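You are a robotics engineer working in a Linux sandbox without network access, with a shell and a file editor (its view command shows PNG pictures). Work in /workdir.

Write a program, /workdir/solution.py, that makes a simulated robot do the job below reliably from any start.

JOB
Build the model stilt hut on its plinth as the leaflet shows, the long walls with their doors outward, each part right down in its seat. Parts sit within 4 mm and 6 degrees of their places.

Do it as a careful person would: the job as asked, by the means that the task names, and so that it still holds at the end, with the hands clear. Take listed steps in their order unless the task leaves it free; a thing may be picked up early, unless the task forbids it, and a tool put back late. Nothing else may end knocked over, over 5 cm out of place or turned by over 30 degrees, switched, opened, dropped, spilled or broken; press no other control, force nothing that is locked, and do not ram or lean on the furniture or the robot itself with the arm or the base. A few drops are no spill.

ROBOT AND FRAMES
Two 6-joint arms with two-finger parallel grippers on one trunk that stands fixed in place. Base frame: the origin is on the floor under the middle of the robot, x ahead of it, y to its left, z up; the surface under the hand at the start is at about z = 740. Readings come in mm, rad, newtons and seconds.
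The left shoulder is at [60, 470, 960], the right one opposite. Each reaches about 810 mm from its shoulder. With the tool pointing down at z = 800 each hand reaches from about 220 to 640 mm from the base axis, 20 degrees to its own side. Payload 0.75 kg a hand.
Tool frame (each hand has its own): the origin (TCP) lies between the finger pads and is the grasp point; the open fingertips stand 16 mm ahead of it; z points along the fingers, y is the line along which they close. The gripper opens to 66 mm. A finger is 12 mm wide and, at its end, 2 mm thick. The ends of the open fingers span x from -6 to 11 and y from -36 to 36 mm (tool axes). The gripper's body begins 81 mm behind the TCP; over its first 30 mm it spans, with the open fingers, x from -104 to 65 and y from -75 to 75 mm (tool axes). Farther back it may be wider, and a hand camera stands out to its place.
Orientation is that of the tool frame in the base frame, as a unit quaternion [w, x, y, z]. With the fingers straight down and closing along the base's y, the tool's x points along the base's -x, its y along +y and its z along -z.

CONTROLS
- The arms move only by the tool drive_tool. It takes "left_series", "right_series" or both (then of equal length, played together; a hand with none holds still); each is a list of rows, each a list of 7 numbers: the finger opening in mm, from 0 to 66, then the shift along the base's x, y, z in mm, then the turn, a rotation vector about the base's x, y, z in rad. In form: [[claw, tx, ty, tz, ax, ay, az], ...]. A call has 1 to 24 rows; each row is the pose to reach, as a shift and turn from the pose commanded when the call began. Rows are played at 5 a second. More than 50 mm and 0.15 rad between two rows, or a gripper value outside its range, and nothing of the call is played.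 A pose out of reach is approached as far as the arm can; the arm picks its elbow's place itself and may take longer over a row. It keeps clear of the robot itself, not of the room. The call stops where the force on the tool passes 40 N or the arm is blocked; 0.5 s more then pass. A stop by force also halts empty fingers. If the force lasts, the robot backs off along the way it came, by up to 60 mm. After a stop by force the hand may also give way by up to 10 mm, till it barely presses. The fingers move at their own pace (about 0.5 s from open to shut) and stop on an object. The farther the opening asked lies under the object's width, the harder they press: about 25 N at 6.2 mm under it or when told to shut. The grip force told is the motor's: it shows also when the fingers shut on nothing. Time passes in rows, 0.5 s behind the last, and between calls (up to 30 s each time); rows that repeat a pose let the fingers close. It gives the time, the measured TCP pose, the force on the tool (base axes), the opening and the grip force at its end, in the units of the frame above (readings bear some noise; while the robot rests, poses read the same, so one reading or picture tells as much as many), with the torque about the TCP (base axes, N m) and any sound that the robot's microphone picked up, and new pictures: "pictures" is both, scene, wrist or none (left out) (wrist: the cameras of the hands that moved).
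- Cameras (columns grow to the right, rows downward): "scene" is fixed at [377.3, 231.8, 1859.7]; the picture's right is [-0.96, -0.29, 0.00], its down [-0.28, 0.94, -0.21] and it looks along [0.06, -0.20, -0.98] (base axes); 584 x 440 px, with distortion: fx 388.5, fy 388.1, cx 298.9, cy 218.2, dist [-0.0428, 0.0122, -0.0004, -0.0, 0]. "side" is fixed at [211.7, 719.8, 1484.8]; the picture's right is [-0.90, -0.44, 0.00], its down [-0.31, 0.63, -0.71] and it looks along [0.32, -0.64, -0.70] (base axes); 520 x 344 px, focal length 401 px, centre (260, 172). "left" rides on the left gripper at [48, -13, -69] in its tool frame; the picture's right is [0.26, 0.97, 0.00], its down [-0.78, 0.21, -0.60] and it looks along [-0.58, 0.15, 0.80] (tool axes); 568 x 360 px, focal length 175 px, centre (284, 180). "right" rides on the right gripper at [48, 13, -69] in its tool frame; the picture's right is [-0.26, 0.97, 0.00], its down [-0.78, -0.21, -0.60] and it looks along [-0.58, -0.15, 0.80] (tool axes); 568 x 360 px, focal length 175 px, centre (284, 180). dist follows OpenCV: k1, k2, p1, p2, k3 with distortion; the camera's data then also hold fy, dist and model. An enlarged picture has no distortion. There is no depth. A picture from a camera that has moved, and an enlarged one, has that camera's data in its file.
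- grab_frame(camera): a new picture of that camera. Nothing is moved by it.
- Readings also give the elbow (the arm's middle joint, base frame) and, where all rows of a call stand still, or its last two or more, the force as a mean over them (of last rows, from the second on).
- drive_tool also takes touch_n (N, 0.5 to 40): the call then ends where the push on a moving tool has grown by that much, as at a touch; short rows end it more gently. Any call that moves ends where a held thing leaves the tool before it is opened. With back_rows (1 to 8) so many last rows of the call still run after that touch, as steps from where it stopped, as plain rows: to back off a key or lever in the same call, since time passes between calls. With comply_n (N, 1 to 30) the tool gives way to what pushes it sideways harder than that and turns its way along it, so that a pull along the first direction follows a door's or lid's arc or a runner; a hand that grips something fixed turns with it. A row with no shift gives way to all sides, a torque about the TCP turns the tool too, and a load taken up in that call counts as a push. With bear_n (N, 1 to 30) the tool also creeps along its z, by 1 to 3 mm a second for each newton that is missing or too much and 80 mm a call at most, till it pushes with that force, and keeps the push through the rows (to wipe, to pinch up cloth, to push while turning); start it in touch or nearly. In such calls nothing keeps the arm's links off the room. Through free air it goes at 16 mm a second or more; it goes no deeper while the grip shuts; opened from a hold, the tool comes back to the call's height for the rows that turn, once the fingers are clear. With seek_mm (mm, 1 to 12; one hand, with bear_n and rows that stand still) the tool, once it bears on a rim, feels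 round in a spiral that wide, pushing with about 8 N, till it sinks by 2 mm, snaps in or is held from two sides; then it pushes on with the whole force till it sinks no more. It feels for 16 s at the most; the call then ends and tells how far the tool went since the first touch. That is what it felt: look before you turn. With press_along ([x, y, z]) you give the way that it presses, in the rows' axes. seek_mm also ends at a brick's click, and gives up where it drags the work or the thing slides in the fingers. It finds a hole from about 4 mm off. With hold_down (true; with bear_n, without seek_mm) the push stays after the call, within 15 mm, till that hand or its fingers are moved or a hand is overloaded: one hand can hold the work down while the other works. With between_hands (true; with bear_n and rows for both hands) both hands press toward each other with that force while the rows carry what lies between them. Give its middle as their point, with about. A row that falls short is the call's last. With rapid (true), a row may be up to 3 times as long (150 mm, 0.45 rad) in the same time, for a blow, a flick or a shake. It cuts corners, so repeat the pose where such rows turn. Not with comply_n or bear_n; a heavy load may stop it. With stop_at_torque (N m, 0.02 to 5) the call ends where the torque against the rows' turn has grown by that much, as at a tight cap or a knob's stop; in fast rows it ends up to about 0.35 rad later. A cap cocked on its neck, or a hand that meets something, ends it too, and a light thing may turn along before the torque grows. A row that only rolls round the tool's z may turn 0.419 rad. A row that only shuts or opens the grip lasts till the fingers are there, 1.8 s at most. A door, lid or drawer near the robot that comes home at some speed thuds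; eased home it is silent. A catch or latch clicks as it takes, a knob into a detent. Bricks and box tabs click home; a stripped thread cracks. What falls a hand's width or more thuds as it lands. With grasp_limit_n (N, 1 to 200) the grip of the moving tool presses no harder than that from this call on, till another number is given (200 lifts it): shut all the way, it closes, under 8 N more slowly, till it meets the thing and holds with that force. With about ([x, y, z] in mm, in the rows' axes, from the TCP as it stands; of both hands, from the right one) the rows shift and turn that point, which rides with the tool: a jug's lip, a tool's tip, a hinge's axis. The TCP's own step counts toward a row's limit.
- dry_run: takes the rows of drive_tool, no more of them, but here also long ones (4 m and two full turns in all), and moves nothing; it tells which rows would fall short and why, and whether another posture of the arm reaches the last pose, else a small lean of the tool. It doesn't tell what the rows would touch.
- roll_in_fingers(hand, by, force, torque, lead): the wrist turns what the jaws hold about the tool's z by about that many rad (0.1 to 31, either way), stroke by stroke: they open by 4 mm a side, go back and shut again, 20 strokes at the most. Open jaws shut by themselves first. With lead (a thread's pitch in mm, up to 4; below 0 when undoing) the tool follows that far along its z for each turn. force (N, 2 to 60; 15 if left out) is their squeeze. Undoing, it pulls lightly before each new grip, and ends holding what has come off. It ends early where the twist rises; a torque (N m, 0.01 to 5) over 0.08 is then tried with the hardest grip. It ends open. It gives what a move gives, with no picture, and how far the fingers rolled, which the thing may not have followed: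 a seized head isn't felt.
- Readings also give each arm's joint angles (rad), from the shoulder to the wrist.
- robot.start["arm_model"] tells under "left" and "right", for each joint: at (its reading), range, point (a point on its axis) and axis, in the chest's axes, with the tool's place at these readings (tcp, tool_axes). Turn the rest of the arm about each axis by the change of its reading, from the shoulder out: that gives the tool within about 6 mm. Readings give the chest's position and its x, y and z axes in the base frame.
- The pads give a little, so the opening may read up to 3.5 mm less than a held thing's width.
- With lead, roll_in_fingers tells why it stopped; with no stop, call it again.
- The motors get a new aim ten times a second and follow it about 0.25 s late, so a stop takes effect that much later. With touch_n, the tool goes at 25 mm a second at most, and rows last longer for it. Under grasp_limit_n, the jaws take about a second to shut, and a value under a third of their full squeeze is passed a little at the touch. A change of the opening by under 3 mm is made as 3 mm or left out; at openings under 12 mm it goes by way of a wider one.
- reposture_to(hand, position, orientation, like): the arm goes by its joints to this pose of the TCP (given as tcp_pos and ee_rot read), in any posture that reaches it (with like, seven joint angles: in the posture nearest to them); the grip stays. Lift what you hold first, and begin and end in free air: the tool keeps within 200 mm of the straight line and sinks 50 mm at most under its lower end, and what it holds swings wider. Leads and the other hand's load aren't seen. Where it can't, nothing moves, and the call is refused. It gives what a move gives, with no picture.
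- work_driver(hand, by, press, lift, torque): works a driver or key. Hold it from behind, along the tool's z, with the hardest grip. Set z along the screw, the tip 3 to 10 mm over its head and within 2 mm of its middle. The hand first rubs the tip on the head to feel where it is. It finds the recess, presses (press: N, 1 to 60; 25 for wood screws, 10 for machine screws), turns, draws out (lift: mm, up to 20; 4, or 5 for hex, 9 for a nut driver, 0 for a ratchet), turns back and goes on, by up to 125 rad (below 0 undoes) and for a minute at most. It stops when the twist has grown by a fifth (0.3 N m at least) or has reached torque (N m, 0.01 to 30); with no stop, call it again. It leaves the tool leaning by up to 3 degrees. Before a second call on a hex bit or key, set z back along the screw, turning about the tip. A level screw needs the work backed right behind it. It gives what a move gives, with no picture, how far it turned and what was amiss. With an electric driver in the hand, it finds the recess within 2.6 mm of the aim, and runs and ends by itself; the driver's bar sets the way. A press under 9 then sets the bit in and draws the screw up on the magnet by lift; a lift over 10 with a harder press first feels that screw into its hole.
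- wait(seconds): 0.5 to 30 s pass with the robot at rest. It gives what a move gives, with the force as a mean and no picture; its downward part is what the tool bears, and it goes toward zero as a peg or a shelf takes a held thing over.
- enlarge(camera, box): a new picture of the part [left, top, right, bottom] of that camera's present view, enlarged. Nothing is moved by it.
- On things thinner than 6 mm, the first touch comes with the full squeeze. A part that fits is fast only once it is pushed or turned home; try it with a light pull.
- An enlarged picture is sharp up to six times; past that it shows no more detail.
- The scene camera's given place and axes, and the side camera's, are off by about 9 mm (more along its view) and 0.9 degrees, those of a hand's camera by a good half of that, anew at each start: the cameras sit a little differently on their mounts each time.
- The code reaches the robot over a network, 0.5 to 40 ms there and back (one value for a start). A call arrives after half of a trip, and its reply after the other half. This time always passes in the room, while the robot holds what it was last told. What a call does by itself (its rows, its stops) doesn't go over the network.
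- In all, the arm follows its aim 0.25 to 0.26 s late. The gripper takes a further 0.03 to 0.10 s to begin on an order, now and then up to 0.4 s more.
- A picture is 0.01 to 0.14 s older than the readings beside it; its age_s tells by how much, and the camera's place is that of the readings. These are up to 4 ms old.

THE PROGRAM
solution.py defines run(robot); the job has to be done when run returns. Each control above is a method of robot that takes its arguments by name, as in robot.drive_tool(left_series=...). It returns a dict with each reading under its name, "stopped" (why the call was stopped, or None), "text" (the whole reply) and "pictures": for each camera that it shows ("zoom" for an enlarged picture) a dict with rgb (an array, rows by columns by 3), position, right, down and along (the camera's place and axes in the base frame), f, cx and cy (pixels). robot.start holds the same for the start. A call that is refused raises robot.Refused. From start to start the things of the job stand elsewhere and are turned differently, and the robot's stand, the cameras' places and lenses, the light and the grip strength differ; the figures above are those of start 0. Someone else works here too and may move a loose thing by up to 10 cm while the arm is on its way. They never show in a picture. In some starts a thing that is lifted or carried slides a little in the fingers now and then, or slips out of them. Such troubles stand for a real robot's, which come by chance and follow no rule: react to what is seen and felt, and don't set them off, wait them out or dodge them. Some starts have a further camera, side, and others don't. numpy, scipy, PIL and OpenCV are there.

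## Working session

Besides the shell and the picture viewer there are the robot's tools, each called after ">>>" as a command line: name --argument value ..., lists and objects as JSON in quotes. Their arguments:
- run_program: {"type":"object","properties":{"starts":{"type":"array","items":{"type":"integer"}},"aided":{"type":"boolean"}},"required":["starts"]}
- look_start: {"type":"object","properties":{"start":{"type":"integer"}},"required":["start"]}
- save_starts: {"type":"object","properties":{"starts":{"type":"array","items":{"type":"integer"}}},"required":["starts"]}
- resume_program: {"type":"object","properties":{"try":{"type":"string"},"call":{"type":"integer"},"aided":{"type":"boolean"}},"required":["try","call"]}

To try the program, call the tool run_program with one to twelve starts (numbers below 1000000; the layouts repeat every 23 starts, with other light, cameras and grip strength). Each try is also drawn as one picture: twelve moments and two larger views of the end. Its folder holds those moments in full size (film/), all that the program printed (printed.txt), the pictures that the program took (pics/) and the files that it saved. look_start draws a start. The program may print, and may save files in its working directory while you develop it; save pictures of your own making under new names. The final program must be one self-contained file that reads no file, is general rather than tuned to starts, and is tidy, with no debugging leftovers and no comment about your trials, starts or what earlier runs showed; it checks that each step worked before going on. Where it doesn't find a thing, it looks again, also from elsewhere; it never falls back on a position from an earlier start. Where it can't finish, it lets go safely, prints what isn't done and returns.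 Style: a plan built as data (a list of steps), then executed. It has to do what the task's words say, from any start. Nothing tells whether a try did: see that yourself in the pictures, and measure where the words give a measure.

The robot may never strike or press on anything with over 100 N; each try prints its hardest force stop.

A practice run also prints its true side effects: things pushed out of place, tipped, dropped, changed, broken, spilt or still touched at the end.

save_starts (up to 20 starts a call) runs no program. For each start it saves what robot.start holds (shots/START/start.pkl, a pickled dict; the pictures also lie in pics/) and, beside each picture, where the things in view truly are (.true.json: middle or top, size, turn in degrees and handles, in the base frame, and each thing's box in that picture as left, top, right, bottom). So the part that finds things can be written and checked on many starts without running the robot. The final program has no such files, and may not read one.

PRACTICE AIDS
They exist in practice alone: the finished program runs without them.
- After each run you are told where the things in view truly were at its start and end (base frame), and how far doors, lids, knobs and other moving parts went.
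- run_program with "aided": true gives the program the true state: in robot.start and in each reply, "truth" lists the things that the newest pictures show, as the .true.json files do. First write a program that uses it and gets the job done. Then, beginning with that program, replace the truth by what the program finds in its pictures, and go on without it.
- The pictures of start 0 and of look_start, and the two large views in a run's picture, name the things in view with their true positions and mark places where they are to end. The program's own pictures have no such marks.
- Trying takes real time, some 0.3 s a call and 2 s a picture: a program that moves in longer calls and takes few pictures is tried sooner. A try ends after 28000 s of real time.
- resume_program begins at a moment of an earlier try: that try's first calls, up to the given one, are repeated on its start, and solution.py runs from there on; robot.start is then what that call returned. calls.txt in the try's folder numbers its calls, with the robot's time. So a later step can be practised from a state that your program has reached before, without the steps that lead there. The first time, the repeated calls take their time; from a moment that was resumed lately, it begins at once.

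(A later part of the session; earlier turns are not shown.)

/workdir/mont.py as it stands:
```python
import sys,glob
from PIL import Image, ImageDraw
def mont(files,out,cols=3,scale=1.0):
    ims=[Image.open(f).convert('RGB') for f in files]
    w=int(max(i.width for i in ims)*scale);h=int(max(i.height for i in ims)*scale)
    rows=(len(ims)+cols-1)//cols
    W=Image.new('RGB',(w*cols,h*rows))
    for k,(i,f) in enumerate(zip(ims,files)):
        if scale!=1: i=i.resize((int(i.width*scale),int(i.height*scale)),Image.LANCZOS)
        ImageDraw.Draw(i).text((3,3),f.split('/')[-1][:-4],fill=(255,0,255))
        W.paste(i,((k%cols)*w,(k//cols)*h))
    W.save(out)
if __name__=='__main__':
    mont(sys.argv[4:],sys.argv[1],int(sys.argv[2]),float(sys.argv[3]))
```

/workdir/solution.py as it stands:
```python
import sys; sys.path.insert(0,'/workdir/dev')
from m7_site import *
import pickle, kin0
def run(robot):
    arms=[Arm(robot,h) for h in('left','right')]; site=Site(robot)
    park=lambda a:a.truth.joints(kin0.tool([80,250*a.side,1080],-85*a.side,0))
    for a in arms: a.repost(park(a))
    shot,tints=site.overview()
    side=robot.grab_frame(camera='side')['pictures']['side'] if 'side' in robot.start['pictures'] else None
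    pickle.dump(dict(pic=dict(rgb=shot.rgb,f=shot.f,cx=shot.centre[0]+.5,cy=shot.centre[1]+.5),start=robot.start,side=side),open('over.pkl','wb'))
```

View /workdir/start0/pics/000_scene.png

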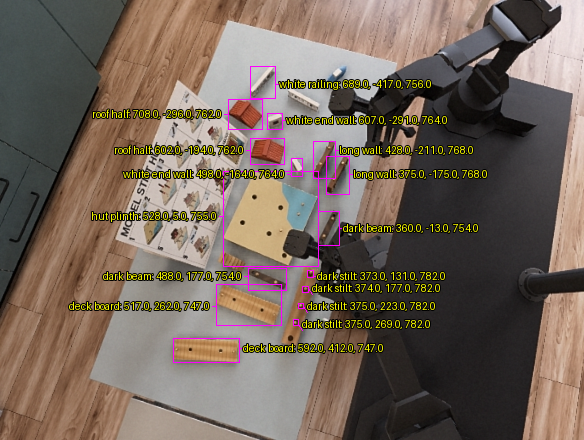

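```bash
cd /workdir && python3 mont.py v/a.png 2 0.6 v/sv24.jpg v/sv25.jpg v/sv32.jpg v/sv33.jpg; ls runs/016_start7 runs/016_start7/*|head -40; cat dev/kin0.py; cat shots/0/pics/000_scene.true.json | head -c 2500
```

```text
runs/016_start7/calls.txt
runs/016_start7/film.png
runs/016_start7/log.txt
runs/016_start7/printed.txt
runs/016_start7/solution.py

runs/016_start7:
calls.txt
film
film.png
log.txt
pics
printed.txt
solution.py

runs/016_start7/film:
00_0s.png
01_11s.png
02_17s.png
03_29s.png
04_39s.png
05_45s.png
06_59s.png
07_65s.png
08_77s.png
09_88s.png
10_93s.png
11_99s.png

runs/016_start7/pics:
000_left.json
000_left.png
000_right.json
000_right.png
000_scene.json
000_scene.png
000_side.json
000_side.png
import numpy as np, pickle, time
from scipy.spatial.transform import Rotation as Rot
def rv(v): return Rot.from_rotvec(v).as_matrix()
def logR(R): return Rot.from_matrix(R).as_rotvec()
def Rz(a): c,s=np.cos(a),np.sin(a); return np.array([[c,-s,0],[s,c,0],[0,0,1.]])
def Ry(a): c,s=np.cos(a),np.sin(a); return np.array([[c,0,s],[0,1.,0],[-s,0,c]])
def Rx(a): c,s=np.cos(a),np.sin(a); return np.array([[1.,0,0],[0,c,-s],[0,s,c]])
def T(R=np.eye(3),p=(0,0,0)):
    M=np.eye(4); M[:3,:3]=R; M[:3,3]=p; return M
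SG={'left':-1,'right':1}
def fk(h,q,full=False):
    s=SG[h]; o=np.array([60,-470.*s,960])
    R0=Rz(s*q[0]); R1=R0@Ry(q[1]); e=o+R1@[60,0,300.]
    R2=R1@Ry(q[2]); w=e+R2@[0,0,300.]
    R3=R2@Rz(s*q[3]); R4=R3@Ry(q[4]); R5=R4@Rz(s*q[5])
    p=w+R5@[0,0,199.8]
    if full:
        ax=np.array([s*R0[:,2],R0[:,1],R0[:,1],s*R2[:,2],R3[:,1],s*R5[:,2]]); pt=np.array([o,o,e,w,w,w])
        return T(R5,p),np.vstack([np.cross(ax,p-pt).T,ax.T]),pt
    return T(R5,p)
def ikn(h,M,q):
    q=np.array(q,float)
    for i in range(30):
        F,J,_=fk(h,q,True); e=np.r_[M[:3,3]-F[:3,3],logR(M[:3,:3]@F[:3,:3].T)]
        d=np.linalg.solve(J,e); q+=d*min(1,.3/max(abs(d).max(),1e-9))
        if abs(d).max()<1e-8: break
    return q
def q6(r,h): q=r[h+'_joint angles']; return np.array(q[:2]+q[3:])
def pose(r,h):
    w,x,y,z=r[h+'_ee_rot']; return T(Rot.from_quat([x,y,z,w]).as_matrix(),r[h+'_tcp_pos'])
def tool(p,az,tilt,spin=0):
    "tool leaning by tilt toward azimuth az"
    return T(Rz(np.radians(az))@Ry(np.pi-np.radians(tilt))@Rz(np.radians(spin)),p)
class Bot:
    def __init__(s,robot):
        s.robot=robot; s.r=robot.start; s.cmd={h:pose(s.r,h) for h in SG}; s.g={h:66 for h in SG}; s.log=[]
    def rows(s,h,Ms,g=None,**k):
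        C=s.cmd[h]
        if g is not None: s.g[h]=g
        rows=[[s.g[h],*(M[:3,3]-C[:3,3]),*logR(M[:3,:3]@C[:3,:3].T)] for M in Ms]
        k.setdefault('pictures','none')
        r=s.robot.drive_tool(**{h+'_series':[[float(x) for x in r] for r in rows]},**k)
        s.r=r; s.cmd[h]=Ms[-1].copy()
        if r['stopped']: print('STOP',r['stopped'])
        s.log.append(dict(h=h,cmd=s.cmd[h].copy(),r={k:v for k,v in r.items() if k!='pictures'},pics={c:{a:b for a,b in p.items() if a!='rgb'} for c,p in r.get('pictures',{}).items()}))
        return r
    def go(s,h,M,g=None,step=40,hold=0,**k):
        C=s.cmd[h].copy(); d=M[:3,3]-C[:3,3]; w=logR(M[:3,:3]@C[:3,:3].T)
        n=max(1,int(np.ceil(max(np.linalg.norm(d)/step,np.linalg.norm(w)/.13))))
        Ms=[T(rv(w*i/n)@C[:3,:3],C[:3,3]+d*i/n) for i in range(1,n+1)]+[M]*hold
        for i in range(0,len(Ms),20): r=s.rows(h,Ms[i:i+20],g,**k)
        return r
    def zoom(s,cam,u,v,k,wh=(568,360)):
        w,h=wh[0]/k/2,wh[1]/k/2
        u=np.clip(u,w,wh[0]-w); v=np.clip(v,h,wh[1]-h)
        return s.robot.enlarge(camera=cam,box=[int(u-w),int(v-h),int(u+w),int(v+h)])['pictures']['zoom']
def proj(c,P):
    d=np.array(P)-c['position']; z=d@c['along']
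    return c['cx']+c['f']*(d@c['right'])/z, c['cy']+c['f']*(d@c['down'])/z
L1=np.hypot(60,300);A0=np.arctan2(60,300)
def ik(h,M):
    s=SG[h]; d=M[:3,3]-199.8*M[:3,2]-[60,-470.*s,960]
    r=np.hypot(d[0],d[1]); c=(d@d-L1**2-9e4)/(600*L1)
    if abs(c)>.985: return None
    b=np.arccos(c); q0=np.arctan2(d[1],d[0]); q1=np.arctan2(r,d[2])-np.arctan2(300*np.sin(b),L1+300*c)-A0; q2=b+A0
    W=(Rz(q0)@Ry(q1+q2)).T@M[:3,:3]
    return np.array([s*q0,q1,q2,s*np.arctan2(W[1,2],W[0,2]),np.arccos(W[2,2]),s*np.arctan2(W[2,1],-W[2,0])])
def goj(b,h,M,g=None,**k):
    qa=ik(h,b.cmd[h]); qb=ik(h,M); n=2
    while True:
        Ms=[fk(h,qa+(qb-qa)*i/n) for i in range(n+1)]
        if max(max(np.linalg.norm(a[:3,3]-c[:3,3])/45,np.linalg.norm(logR(a[:3,:3]@c[:3,:3].T))/.13) for a,c in zip(Ms,Ms[1:]))<1: break
        n+=1
    Ms=Ms[1:]+[M]
    for i in range(0,len(Ms),16): r=b.rows(h,Ms[i:i+16],g,**(k if i+16>=len(Ms) else {}))
    return r
{"time_s": 0.0, "things": [{"name": "hut plinth", "centre": [528.0, 5.0, 755.0], "size": [220.0, 205.0, 31.0], "yaw": -97.0, "tilt": 0, "foot_top_z": [740.0, 771.0], "box": [223, 171, 318, 266]}, {"name": "dark stilt", "centre": [375.0, 269.0, 782.0], "size": [14.0, 14.0, 77.0], "yaw": -91.0, "tilt": 0, "foot_top_z": [744.0, 821.0], "box": [293, 319, 298, 325]}, {"name": "dark stilt", "centre": [375.0, 223.0, 782.0], "size": [14.0, 14.0, 77.0], "yaw": -91.0, "tilt": 0, "foot_top_z": [744.0, 821.0], "box": [298, 303, 303, 308]}, {"name": "dark stilt", "centre": [374.0, 177.0, 782.0], "size": [14.0, 14.0, 77.0], "yaw": -91.0, "tilt": 0, "foot_top_z": [744.0, 821.0], "box": [302, 286, 308, 292]}, {"name": "dark stilt", "centre": [373.0, 131.0, 782.0], "size": [14.0, 14.0, 77.0], "yaw": -91.0, "tilt": 0, "foot_top_z": [744.0, 821.0], "box": [307, 270, 313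, 277]}, {"name": "dark beam", "centre": [488.0, 177.0, 754.0], "size": [18.0, 113.0, 29.0], "yaw": -97.0, "tilt": 0, "foot_top_z": [740.0, 769.0], "box": [248, 268, 286, 290]}, {"name": "deck board", "centre": [517.0, 262.0, 747.0], "size": [176.0, 56.0, 15.0], "yaw": -4.0, "tilt": 0, "foot_top_z": [740.0, 755.0], "box": [216, 284, 281, 325]}, {"name": "long wall", "centre": [375.0, -175.0, 768.0], "size": [108.0, 18.0, 57.0], "yaw": 78.0, "tilt": 0, "foot_top_z": [740.0, 797.0], "box": [326, 156, 349, 194]}, {"name": "white end wall", "centre": [498.0, -164.0, 764.0], "size": [14.0, 42.0, 49.0], "yaw": -135.0, "tilt": 0, "foot_top_z": [740.0, 789.0], "box": [291, 158, 302, 176]}, {"name": "roof half", "centre": [602.0, -194.0, 762.0], "size": [56.0, 94.0, 45.0], "yaw": -87.0, "tilt": 0, "foot_top_z": [740.0, 785.0], "box": [250, 138, 284, 164]}, {"name": "white railing", "centre": [689.0, -417.0, 756.0], "size": [16.0, 110.0, 32.0], "yaw": 160.0, "tilt": 0, "foot_top_z": [740.0, 772.0], "box": [250, 66, 275, 98]}, {"name": "dark beam", "centre": [360.0, -13.0, 754.0], "size": [18.0, 113.0, 29.0], "yaw": 170.0, "tilt": 0, "foot_top_z": [740.0, 769.0], "box": [318, 211, 339, 245]}, {"name": "deck board", "centre": [592.0, 412.0, 747.0], "size": [176.0, 56.0, 15.0], "yaw": 15.0, "tilt": 0, "foot_top_z": [740.0, 755.0], "box": [173, 338, 239, 362]}, {"name": "long wall", "centre": [428.0, -211.0, 768.0], "size": [108.0, 18.0, 57.0], "yaw": -101.0, "tilt": 0, "foot_top_z": [740.0, 797.0], "box": [313, 141, 335, 178]}, {"name": "white end wall", "centre": [607.0, -291.0, 764.0], "size": [14.0, 42.0, 49.0], "yaw": 
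```

View /workdir/v/a.png

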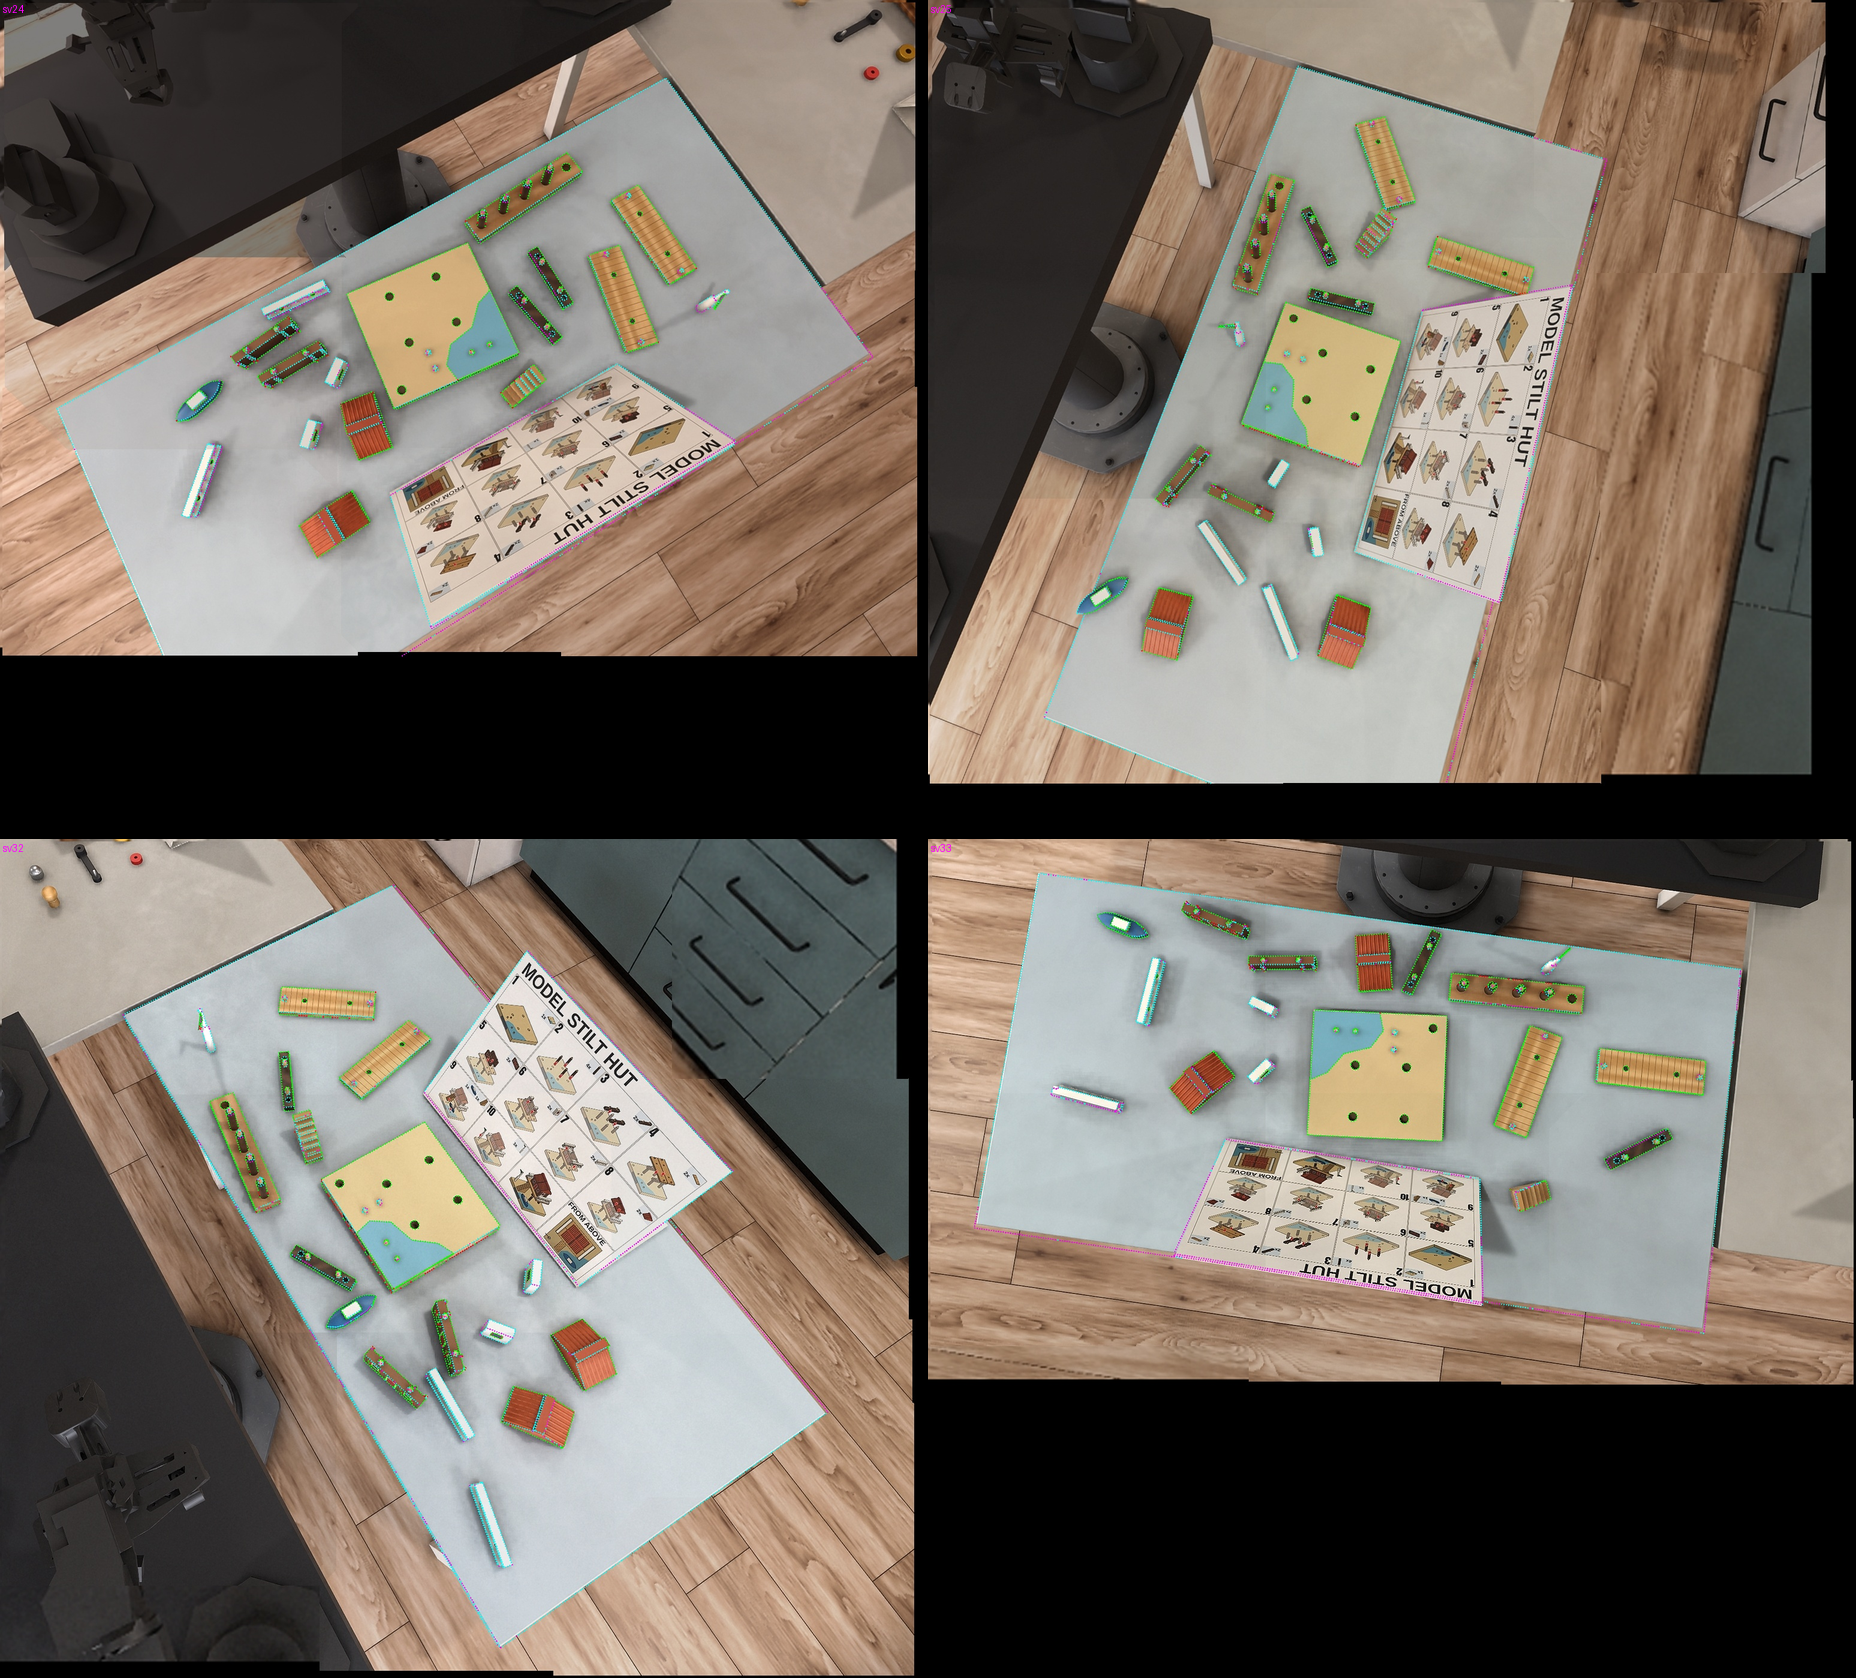

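```bash
cd /workdir && cat runs/015_start7/solution.py; head -c 5000 runs/015_start7/log.txt; echo; cat runs/016_start7/solution.py; head -c 3500 runs/016_start7/log.txt
```

```text
import sys; sys.path.insert(0,'/workdir/dev')
from m7_site import *
import pickle, kin0
def run(robot):
    a=Arm(robot,'right'); out=[]
    a.repost(a.truth.joints(kin0.tool([380,-420,900],0,0))); a.opening=0
    def go(M,n=8):
        q=a.truth.joints(M); assert (q>LOWEST).all() and (q<HIGHEST).all(),q
        a.follow(list(np.linspace(a.q,q,n)[1:]),hold=1)
    for p,az,tilt,spin in(((380,-430),0,0,0),((420,-450),0,40,0),((380,-440),80,35,0),((380,-440),-70,35,0),((330,-440),40,25,80)):
        go(kin0.tool([*p,850],az,tilt,spin),12); go(kin0.tool([*p,785],az,tilt,spin))
        for z in range(775,690,-8):
            a.send([a.truth.joints(kin0.tool([*p,z],az,tilt,spin))]*3); r=a.reply
            out.append((a.q,a.truth.joints(a.command),np.r_[r['right_contact_force'],r['right_torque']],z))
            note(z,a.hand.world[:3,3],(out[-1][1]-a.q)*1e3,out[-1][2],r['stopped'])
            if r['stopped']: break
        a.send([a.truth.joints(kin0.tool([*p,850],az,tilt,spin))]*2)
    pickle.dump(out,open('press.pkl','wb'))
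775 [ 378.98 -429.92  776.38] [  0.12   3.72   1.05  -2.13 -10.78   4.25] [ 1.4   0.2   4.1  -0.02  0.31  0.01] None
767 [ 378.54 -430.01  768.41] [  0.19   4.63  -0.52  -2.1  -10.55   4.26] [ 1.    0.1   3.1  -0.05  0.28  0.04] None
759 [ 377.54 -429.85  757.3 ] [-0.71 -4.93 -0.79 -2.16 -5.32  2.53] [-2.   -0.6   4.1  -0.05  0.26  0.03] None
751 [ 378.06 -430.11  755.43] [  0.27  14.83  -2.34  -2.09 -19.66   4.29] [-4.1  -1.8  25.5  -0.01  0.6  -0.04] None
743 [ 378.12 -432.99  755.85] [ 1.02 -0.33  0.4  -3.22 -0.47  4.2 ] [-0.9  -0.1  -1.   -0.03  0.05  0.  ] stopped in row 3 (right hand): the force on the tool passed its limit at 48 N (the readings are from after the stop); the commanded pose is now the measured one

import sys; sys.path.insert(0,'/workdir/dev')
from m7_site import *
import pickle, kin0
def run(robot):
    a=Arm(robot,'right'); out=[]
    a.repost(a.truth.joints(kin0.tool([380,-420,900],0,0))); a.opening=0
    K=np.array([43,265,227,10,37,10.4])
    def go(M,n=8,**k):
        q=a.truth.joints(M); assert (q>LOWEST).all() and (q<HIGHEST).all(),q
        a.follow(list(np.linspace(a.q,q,n)[1:]),hold=1,**k)
    for p,az,tilt,spin in(((600,-520),0,20,0),((620,-520),0,45,0),((400,-430),80,35,0),((400,-440),-70,35,0)):
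        go(kin0.tool([*p,850],az,tilt,spin),12); go(kin0.tool([*p,780],az,tilt,spin))
        z=780
        while z>735:
            z-=2.5; go(kin0.tool([*p,z],az,tilt,spin),2,learn=z>765); r=a.reply
            if z<765: note(z,a.hand.world[:3,3],(a.truth.joints(a.command)-a.q)*1e3,np.r_[r['right_contact_force'],r['right_torque']])
            if a.hand.world[2,3]>z+2.8 and z<768: break
        c=a.truth.joints(a.command); J=a.kinematics.jacobian(a.q)[:3]/1000; H=a.hand.world
        for F in (3,6,9,12,15,18):
            a.send([c+J.T@[0,0,-F]/K]*3); r=a.reply
            note('F',F,gap_between(H,a.hand.world)*[1,1,1,57,57,57],(a.truth.joints(a.command)-a.q)*1e3,np.r_[r['right_contact_force'],r['right_torque']],r['stopped'])
            if r['stopped']: break
        a.send([a.truth.joints(kin0.tool([*p,850],az,tilt,spin))]*2)
762.5 [ 600.7  -520.06  762.86] [  3.43  -4.68 -11.1   -5.57  -4.03   7.07] [-10.2    1.     2.6   -0.12  -0.29   0.02]
760.0 [ 598.48 -520.88  759.69] [ 3.27 -1.89 -3.64 -0.35 -6.51 -4.51] [ 1.9   0.    3.5   0.11  0.27 -0.03]
757.5 [ 599.75 -520.38  757.86] [  3.27  -3.11 -13.53  -0.31  -8.96   3.5 ] [-8.4   1.3   4.2  -0.04  0.16  0.03]
755.0 [ 600.1  -520.37  757.37] [  3.48   0.48 -12.28  -7.43 -13.63  10.3 ] [-10.4    1.3    6.7   -0.04   0.33   0.08]
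752.5 [ 600.37 -520.37  757.28] [  3.38   5.6  -11.3   -6.8  -16.78   9.53] [-13.4    0.9   12.2   -0.01   0.42   0.09]
F 3 [ 0.85  0.05 -0.3  -0.23 -0.26 -0.1 ] [ 1.45 10.68 -7.9  -0.04 -4.33  0.21] [-5.4   1.2  13.4   0.09  0.27 -0.03] None
F 6 [ 0.84  0.05 -0.39 -0.23 -0.26 -0.1 ] [ 1.45 16.63 -3.96 -1.75  1.23  0.21] [-7.5   1.   15.7   0.05  0.03 -0.05] None
F 9 [ 0.91  0.04 -0.38 -0.28 -0.26 -0.08] [ 1.15 22.67  0.18 -1.78  6.83 -0.96] [-6.4   0.   19.1   0.12  0.3  -0.03] None
F 12 [ 0.92  0.06 -0.35 -0.19 -0.1   0.15] [ 2.17 27.77  7.28 -8.76  6.81  7.73] [-10.4    1.5   21.1   -0.12  -0.17   0.  ] None
F 15 [ 1.01  0.05 -0.39 -0.34  0.04  0.23] [ 1.28 32.91 13.86 -5.01  8.59  4.21] [-3.8   0.4  23.1   0.07 -0.05 -0.03] None
F 18 [ 1.07  0.02 -0.49 -0.46 -0.    0.19] [ 0.41 39.03 17.12 -1.85 15.88 -0.72] [ 4.4  -0.9  25.9  -0.01  0.39  0.09] None
762.5 [ 620.37 -519.81  761.85] [ 1.99 -7.48 -0.8   7.13  1.64 -7.87] [-0.8  -0.1   2.    0.1  -0.26  0.  ]
760.0 [ 619.89 -519.73  759.7 ] [  1.39  -5.29 -10.24  16.37   1.19 -11.86] [-7.5   1.2   4.8   0.06 -0.23  0.09]
757.5 [ 620.2  -519.88  759.66] [  0.16   0.55 -11.2   13.87  10.35 -13.76] [-7.3   0.1   6.8  -0.04 -0.03  0.07]
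755.0 [ 621.29 -520.01  759.25] [ -1.24   3.75  -9.25  14.5   12.81 -12.99] [-9.8   0.2  10.8  -0.14  0.33 -0.03]
F 3 [ 0.7  -0.08  0.21 -0.09 -0.37  0.11] [-0.87  8.61 -5.48 -3.98 -5.79  5.35] [-6.   -0.1  13.5  -0.1   0.35  0.  ] None
F 6 [ 0.66 -0.13  0.13 -0.09 -0.33  0.18] [ -0.33  14.87  -0.89   1.88 -16.01  -2.09] [-5.6   0.3  15.    0.03 -0.29  0.15] None
F 9 [ 0.64 -0.06  0.13 -0.14 -0.26  0.17] [ -0.9   21.48   3.8   -2.49 -24.36  -0.49] [-2.3   1.   15.5   0.16 -0.35  0.05] None
F 12 [ 0.81  0.01  0.03 -0.42  0.07  0.07] [ -3.53  28.07  11.42 -19.32 -24.06  13.51] [-0.4   1.   18.8   0.04 -0.34  0.18] None
F 15 [ 0.83  0.02  0.01 -0.37  0.21  0.17] [ -2.81  34.56  17.35   1.46 -31.54  -8.87] [ 0.5   1.9  21.2   0.09 -0.32  0.01] None
F 18 [ 1.03  0.1  -0.07 -0.7   0.61  0.21] [ -5.01  41.15  25.98  -1.5  -29.69  -6.01] [-2.6   2.2  25.3   0.14 -0.38  0.02] None
762.5 [ 399.92 -430.12  762.93] [  2.35  -0.62 -10.02   4.58  -0.77   0.54] [-4.1   0.    5.    0.17  0.11  0.22]
760.0 [ 399.39 -429.8   760.1 ] [  1.54  -1.2  -10.88   5.01  -0.54   0.98] [-4.7   0.3   3.8   0.19  0.11  0.22]
757.5 [ 399.47 -429.86  759.67] [  1.24   5.29 -11.55   9.78  -3.97  -7.1 ] [-8.4   0.6   9.3  -0.22  0.01 -0.06]
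755.0 [ 399.64 -429.96  759.54] [  2.79  11.4  -11.76  13.09 -10.41 -10.37] [-10.4   -1.4   17.2   -0.35   0.05   0.01]
F 3 [-0.15 -0.1  -0.17 -0.03  0.08  0.01] [  2.74  14.65  -9.72   0.06 -17.71 -12.43] [-8.5  -1.   20.5   0.14  0.13 -0.04] None
F 6 [-0.03 -0.12 -0.35 -0.27  0.02  0.47] [  0.67  18.05  -5.4   -6.98 -24.51 -13.62] [-10.1    0.    29.1    0.24   0.19  -0.05] None
F 9 [-0.03 -0.03 -0.43 -0.58 -0.1   1.02] [ -2.2   22.43  -1.82 -13.42 -30.33 -14.09] [-7.6   1.8  32.5   0.03  0.06 -0.18] None
F 12 [-0.05  0.12 -0.47 -0.96 -0.28  1.54] [ -5.67  27.74   0.46 -21.1  -34.17 -13.63] [-5.5   
```

```bash
cd /workdir && for r in 012_start0 013_start7 014_start7; do echo == $r; cat runs/$r/solution.py; head -c 2500 runs/$r/log.txt; done; head -5 runs/016_start7/calls.txt | cut -c1-400
```

```text
== 012_start0
import sys; sys.path.insert(0,'/workdir/dev')
from m6_arm import *
import pickle, kin0
def run(robot):
    np.set_printoptions(suppress=True,precision=1,linewidth=170)
    a=Arm(robot,'left'); out=open('log.txt','w'); rng=np.random.default_rng(0); a.repost(a.q)
    f=lambda v:' '.join('%5.1f'%x for x in v)
    def line(M,step):
        A=a.hand.world; n=max(1,math.ceil(norm(gap_between(A,M)[:3])/step))
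        return [a.truth.joints(blend(A,M,i/n)) for i in range(1,n+1)]
    log=[]
    for rep in range(2):
      for P in (kin0.tool([430,300,960],-20,0),kin0.tool([520,50,960],0,40),kin0.tool([470,-10,960],-90,35,180),kin0.tool([560,0,960],-45,45)):
        q=a.truth.joints(shifted(P,rng.normal(size=3)*3+(0,0,35))); a.follow(list(np.linspace(a.q,q,20)[1:]))
        for z in (22,12,6,3,0,-4,-8):
            M=shifted(P,(0,0,z)); q0=a.q; path=line(M,4 if rep else 10); a.follow(path); e=gap_between(M,a.hand.world)*[1,1,1,57,57,57]
            print('%3d'%z,f(e),'|',f((path[-1]-q0)*1e3),'|',f((a.q-path[-1])*1e3),file=out); log.append((z,e))
        print((a.slack.state.T*1000).round().tolist(),file=out)
    for z in (22,12,6,3,0,-4,-8): print(z,np.sqrt(np.mean([e**2 for k,e in log if k==z],0)).round(2).tolist())
    print((a.slack.state.T*1000).round().tolist())
 22   0.0  -0.1  -0.2  -0.1   0.2  -0.4 |  -1.6   7.8  37.2   2.3 -45.8  -7.4 |  -1.0   1.7  -1.7   2.6   2.1  -8.1
 12   1.1   0.1   1.1   0.0   0.1   0.2 |   1.0   5.7  25.6  -2.6 -33.4   8.1 |  -1.4   3.7  -8.7   0.1   7.4   2.3
  6   0.3   0.2   0.0  -0.1  -0.2  -0.5 |   1.4   1.2  22.5  -0.1 -26.1  -2.3 |  -0.5  -1.6   2.1  -0.6  -4.1  -8.7
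  3   0.2  -0.0   0.1   0.1  -0.2  -0.5 |   0.5   4.1   4.7   0.6  -5.2   8.7 |   1.4  -0.5   0.4  -3.4  -1.3  -6.2
  0   0.1  -0.1   0.2  -0.1   0.0   0.2 |  -1.4   3.2   6.3   3.4  -8.0   6.2 |  -0.6   0.1  -1.0   1.7   0.8   2.4
 -4   0.5   0.4   0.2   0.1  -0.0   0.0 |   0.6   3.6   9.7  -1.7 -13.2  -2.4 |  -0.6   1.0  -1.9  -1.5   1.2   0.5
 -8  -0.2   0.9  -0.6   0.0  -0.1   0.1 |   0.6   2.9  10.4   1.5 -13.5  -0.5 |  -1.0  -2.2   5.3  -1.8  -5.0   0.5
[[1.0, -16.0, -5.0, -1.0, -2.0, 0.0], [4.0, 11.0, 7.0, 3.0, 4.0, 4.0]]
 22   1.4   1.8  -4.7   0.1   0.3   0.4 |  -4.6  -4.3  47.8 -20.4 -40.3  36.2 |  -3.7   5.7   3.4  -0.2  -1.6   5.5
 12   0.7   0.2  -1.7  -0.1  -0.3   0.1 |   3.7  -1.9  23.2  -8.7 -23.5  13.9 |  -0.1   0.7   6.6  -7.2  -7.9   8.9
  6  -0.1   0.1   0.6  -0.1   0.1   0.2 |   0.1   2.2   8.3   1.7  -6.7   2.7 |   0.1   0.2  -2.9   1.3   3.7   1.4
  3  -0.2  -0.5  -0.1  -0.0   0.1  -0.2 |  -0.1   1.4  10.0  -4.1 -10.9   4.4 |  -0.3   0.5  -1.5   4.1  -0.4  -4.4
  0  -0.5  -0.8   1.1   0.0   0.1  -0.4 |   0.3   1.3   8.5  -7.0  -6.7  10.2 |   0.0  -1.6  -1.8   5.9  -0.3 -10.1
 -4   1.0   0.8   0.9   0.2  -0.3   0.2 |  -0.0   4.1  10.8  -9.8  -9.0  17.9 |   0.0   1.5  -3.4  -7.8   4.3   3.3
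 -8   0.6  -0.1   0.4  -0.1  -0.2   0.2 |  -0.0   1.1  12.1   3.9 -13.5   4.4 |   0.4   1.9  -3.2  -4.0   1.5   5.7
[[1.0, -19.0, -11.0, -5.0, 1.0, 1.0], [1.0, 13.0, 8.0, 4.0, 4.0, 4.0]]
 22   0.8   0.8  -2.9   0.3   0.2   0.0 |   7.3 -16.6  66.5  14.2 -55.7 -16.8 |  -1.5   4.7  -0.8  -1.3   1.4   0.0
 12   0.0   0.6   0.4   0.3   0.2   0.1 |   1.5  -5.4  35.3   7.6 -31.5 -16.9 |   0.0   2.3  -7.5  -4.7   8.9   7.6
  6  -1.9  -0.8  -1.0  -0.4   0.2  -0.4 |  -0.0  -1.8  26.5   8.6 -26.2 -17.5 |   0.1  -2.6  10.7  12.5  -5.1 -12.1
  3   1.5   0.1   0.9  -0.1  -0.6   0.2 |  -0.1   3.1  -1.6 -10.5  -3.4   7.2 |   0.4  -3.5   4.0  -5.6  -9.8  -1.4
  0  -1.1   0.5  -2.1   0.3   0.3   0.0 |  -0.4   4.2   4.9   7.6   1.5  -3.4 |   0.7   0.3   4.8  -0.4   1.4   1.7
 -4  -1.3   0.1  -3.3  -0.0   0.3  -0.0 |  -0.7   0.7   6.6   3.1 -12.4  -8.2 |   0.3  -1.0  12.8   5.6  -7.0  -4.2
 -8  -0.9  -0.2   0.7  -0.1   0.1  -0.== 013_start7
import sys; sys.path.insert(0,'/workdir/dev')
from m7_site import *
import pickle, kin0
def run(robot):
    arms=[Arm(robot,h) for h in('left','right')]; site=Site(robot)
    park=lambda a:a.truth.joints(kin0.tool([80,250*a.side,1080],-85*a.side,0))
    for a in arms: a.repost(park(a))
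    site.first_survey()
    def go(a,M):
        q=a.truth.joints(M) if M.ndim==2 else M; assert (q>LOWEST).all() and (q<HIGHEST).all(),q
        a.follow(list(np.linspace(a.q,q,12)[1:]),hold=1)
    out=[]
    for a in arms:
        s=a.side; go(a,kin0.tool([400,330*s,1000],-20*s,0))
        for g in(66,30,66): a.opening=g; a.follow([a.q]*3,learn=False); site.sight_fingers(a); note(a.truth.errors[12:]*[1,1,1,57,57,57])
        for M in (kin0.tool([380,300*s,960],-30*s,0),kin0.tool([420,120*s,950],-45*s,25,80),kin0.tool([470,200*s,960],0,30,-100),kin0.tool([400,60*s,950],-80*s,30,0),kin0.tool([450,250*s,950],-20*s,20,160)):
            go(a,M); site.sight_room(a)
        note(a.truth.errors*np.r_[[1e3]*6,1,1,1,[1e3]*3,1,1,1,[1e3]*3]); note(np.sqrt(np.diag(a.truth.covariance))*np.r_[[1e3]*6,1,1,1,[1e3]*3,1,1,1,[1e3]*3])
        if s==1:
            for az,tilt,spins in((-20,80,(-150,-120,-90,-60,-30,0,30,60,90,120,150)),(0,30,(-90,0,90))):
              for spin in spins:
                go(a,kin0.tool([720 if tilt>50 else 600,400,960 if tilt>50 else 900],az+20,tilt,spin))
                sh=Shot(robot.start['pictures']['scene'],site.scene); p=site.enlarge('scene',sh.project(apply(a.hand.world,(0,0,-90))),4)
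                out.append((p,site.scene.world,a.hand.world,a.width))
            go(a,kin0.tool([400,330*s,1000],-20*s,0))
        go(a,park(a))
    pickle.dump(out,open('hull.pkl','wb'))
plinth [(np.float64(1.68), 517, 72), (np.float64(0.39), 535, 79), (np.float64(0.34), 494, 88)]
rack [(np.float64(1.8), 359, 234), (np.float64(1.07), 360, 280), (np.float64(0.24), 382, 468)]
leaflet [(4.08, 656.0, 103.0), (4.03, 651.0, 107.0), (4.01, 657.0, 109.0), (3.98, 650.0, 102.0), (3.86, 652.0, 105.0)]
stilt [(np.float64(1.51), 351, 190), (np.float64(1.45), 351, 236), (np.float64(1.42), 352, 282), (np.float64(1.34), 351, 144), (np.float64(0.24), 352, 328)]
deck [(np.float64(1.89), 378, 467), (np.float64(1.88), 624, 397), (np.float64(0.9), 587, 383), (np.float64(0.89), 661, 410)]
roof [(np.float64(1.83), 561, -163), (np.float64(1.79), 582, -274), (np.float64(1.78), 582, -274), (np.float64(1.75), 582, -274)]
beam [(np.float64(1.79), 466, 291), (np.float64(1.66), 449, 239), (np.float64(1.04), 416, 239), (np.float64(0.91), 863, -244)]
wall [(np.float64(1.69), 293, -43), (np.float64(1.52), 344, -194), (np.float64(1.15), 343, -194), (np.float64(0.91), 293, -43)]
stairs [(np.float64(1.78), 585, 287), (np.float64(1.76), 585, 287), (np.float64(1.53), 586, 288)]
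boat [(np.float64(1.52), 428, -204)]
railing [(np.float64(1.72), 363, -22), (np.float64(1.43), 363, -31), (np.float64(1.24), 363, 1), (np.float64(0.97), 651, 249)]
end [(np.float64(1.34), 447, -137), (np.float64(0.95), 803, 314), (np.float64(0.78), 764, 312), (np.float64(0.77), 780, 313)]
flag [(np.float64(1.32), 300, 266), (np.float64(0.67), 760, 313), (np.float64(0.49), 755, 318)]
  #1 survey t18
  #2 fingers t27
[-5.75 -0.57  5.03 -0.32 -0.33  0.13]
  #3 fingers t28
[-5.67 -0.58  4.97 -0.35 -0.38  0.11]
  #4 fingers t29
[-5.53 -0.67  4.97 -0.43 -0.47  0.1 ]
  #5 room t31
room 0 0.88 [-13.92   6.73   9.2   -1.85   1.23   3.96]
  #6 room t34
room 0 0.88 [ 2.39 -0.42  0.38  0.32 -0.19  0.03]
  #7 room t38
room 0 0.91 [ 0.45 -0.51 -0.71 -0.01 -0.01 -0.25]
  #8 room t42
room 0 0.86 [-1.05 -1.55  0.31 -0.24  0.04  0.09]
  #9 room t46
room 0 0.91 [ 0.02 -0.96 -1.33 -0.09  0.13  0.  ]
[  0.49   3.94  -5.8  -60.7  -16.17 -19.95   0.98 -22.93  -1.17   4.33  -1.67  -0.62  -5.56  -0.7    4.94  -7.    -7.75   1.87]
[6.06 5.49 5.22 3.85 3.25 3.34 1.67 1.07 1.07 3.56 3.79 6.1  0.24 0.17 0.2  1.27 1.95 1.49]
  #10 fingers t89
[ 1.81  3.66 -6.78 -0.08 -0.1   0.63]
  #11 fingers t90
[ 1.84  3.6  -6.84 -0.11 -0.11  0.66]
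  #12 fingers t91
[ 1.92  3.51 -6.82 -0.17 -0.15  0.71]
  #13 room t94
room 7 0.67 [-21.09  10.62   7.7   -0.6    1.31  -3.39]
  #14 room t96
room 0 0.89 [-0.56 -0.67 -1.73  0.69 -0.54 -0.16]
  #15 roo== 014_start7
import sys; sys.path.insert(0,'/workdir/dev')
from m7_site import *
import pickle, kin0
def run(robot):
    arms=[Arm(robot,h) for h in('left','right')]; site=Site(robot)
    park=lambda a:a.truth.joints(kin0.tool([80,250*a.side,1080],-85*a.side,0))
    for a in arms: a.repost(park(a))
    site.first_survey()
    def go(a,M):
        q=a.truth.joints(M) if M.ndim==2 else M; assert (q>LOWEST).all() and (q<HIGHEST).all(),q
        a.follow(list(np.linspace(a.q,q,12)[1:]),hold=1)
    out=[]
    a=arms[0]
    s=a.side; go(a,kin0.tool([400,330*s,1000],-20*s,0))
    for g in(66,30,66): a.opening=g; a.follow([a.q]*3,learn=False); site.sight_fingers(a)
    for M in (kin0.tool([380,300*s,960],-30*s,0),kin0.tool([420,120*s,950],-45*s,25,80),kin0.tool([470,200*s,960],0,30,-100),kin0.tool([400,60*s,950],-80*s,30,0),kin0.tool([450,250*s,950],-20*s,20,160)):
        go(a,M); site.sight_room(a)
    for g in (66,14):
      a.opening=g
      for az,tilt,spins in((-20,80,(-150,-120,-90,-60,-30,0,30,60,90,120,150)),(0,40,(-90,0,90,160))):
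        for spin in spins[::1 if g==66 else 3]:
            go(a,kin0.tool([720 if tilt>50 else 600,400,940 if tilt>50 else 900],az+20,tilt,spin))
            sh=Shot(robot.start['pictures']['scene'],site.scene); p=site.enlarge('scene',sh.project(apply(a.hand.world,(0,0,-90))),3)
            out.append((p,site.scene.world,a.hand.world,a.width,a.q,a.truth.shoulder,a.truth.zero))
            pickle.dump(out,open('hull.pkl','wb'))
    go(a,kin0.tool([400,330*s,1000],-20*s,0))
plinth [(np.float64(1.68), 517, 72), (np.float64(0.36), 535, 79), (np.float64(0.34), 493, 88)]
rack [(np.float64(1.8), 359, 234), (np.float64(1.07), 360, 280), (np.float64(0.24), 382, 468)]
leaflet [(4.07, 657.0, 103.0), (4.02, 651.0, 107.0), (4.03, 657.0, 109.0), (3.98, 650.0, 102.0), (3.88, 652.0, 105.0)]
stilt [(np.float64(1.51), 351, 190), (np.float64(1.44), 352, 236), (np.float64(1.42), 352, 282), (np.float64(1.33), 351, 144), (np.float64(0.23), 352, 328)]
deck [(np.float64(1.89), 379, 468), (np.float64(1.88), 624, 397), (np.float64(0.89), 661, 410), (np.float64(0.84), 380, 518)]
roof [(np.float64(1.83), 561, -163), (np.float64(1.79), 582, -274), (np.float64(1.76), 582, -274), (np.float64(0.79), 559, -168)]
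beam [(np.float64(1.79), 466, 291), (np.float64(1.66), 449, 239), (np.float64(1.06), 416, 239), (np.float64(0.93), 481, 288)]
wall [(np.float64(1.68), 293, -43), (np.float64(1.51), 344, -194), (np.float64(1.17), 343, -194), (np.float64(0.92), 293, -43)]
stairs [(np.float64(1.79), 585, 287), (np.float64(1.76), 585, 287), (np.float64(1.52), 586, 288)]
boat [(np.float64(1.52), 428, -204)]
railing [(np.float64(1.72), 363, -22), (np.float64(1.71), 363, -23), (np.float64(1.22), 363, 3), (np.float64(1.04), 651, 259)]
end [(np.float64(1.34), 447, -137), (np.float64(0.93), 803, 314), (np.float64(0.8), 779, 313), (np.float64(0.77), 763, 312)]
flag [(np.float64(1.31), 300, 266), (np.float64(0.78), 764, 313), (np.float64(0.72), 647, 308)]
  #1 survey t20
  #2 fingers t28
  #3 fingers t29
  #4 fingers t30
  #5 room t32
room 0 0.88 [-13.94   6.74   9.15  -1.87   1.23   3.85]
  #6 room t36
room 0 0.87 [ 2.49 -0.44  0.81  0.26 -0.21  0.06]
  #7 room t41
room 0 0.91 [ 0.37 -0.47 -0.6   0.01 -0.05 -0.23]
  #8 room t45
room 0 0.88 [-0.9  -1.52  0.17 -0.17 -0.03  0.06]
  #9 room t48
room 0 0.9 [-0.26 -0.68 -1.29  0.01  0.14  0.02]
1 2.1 s reposture_to
2 5.0 s drive_tool
3 7.2 s drive_tool
4 8.1 s drive_tool
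5 9.0 s drive_tool
```

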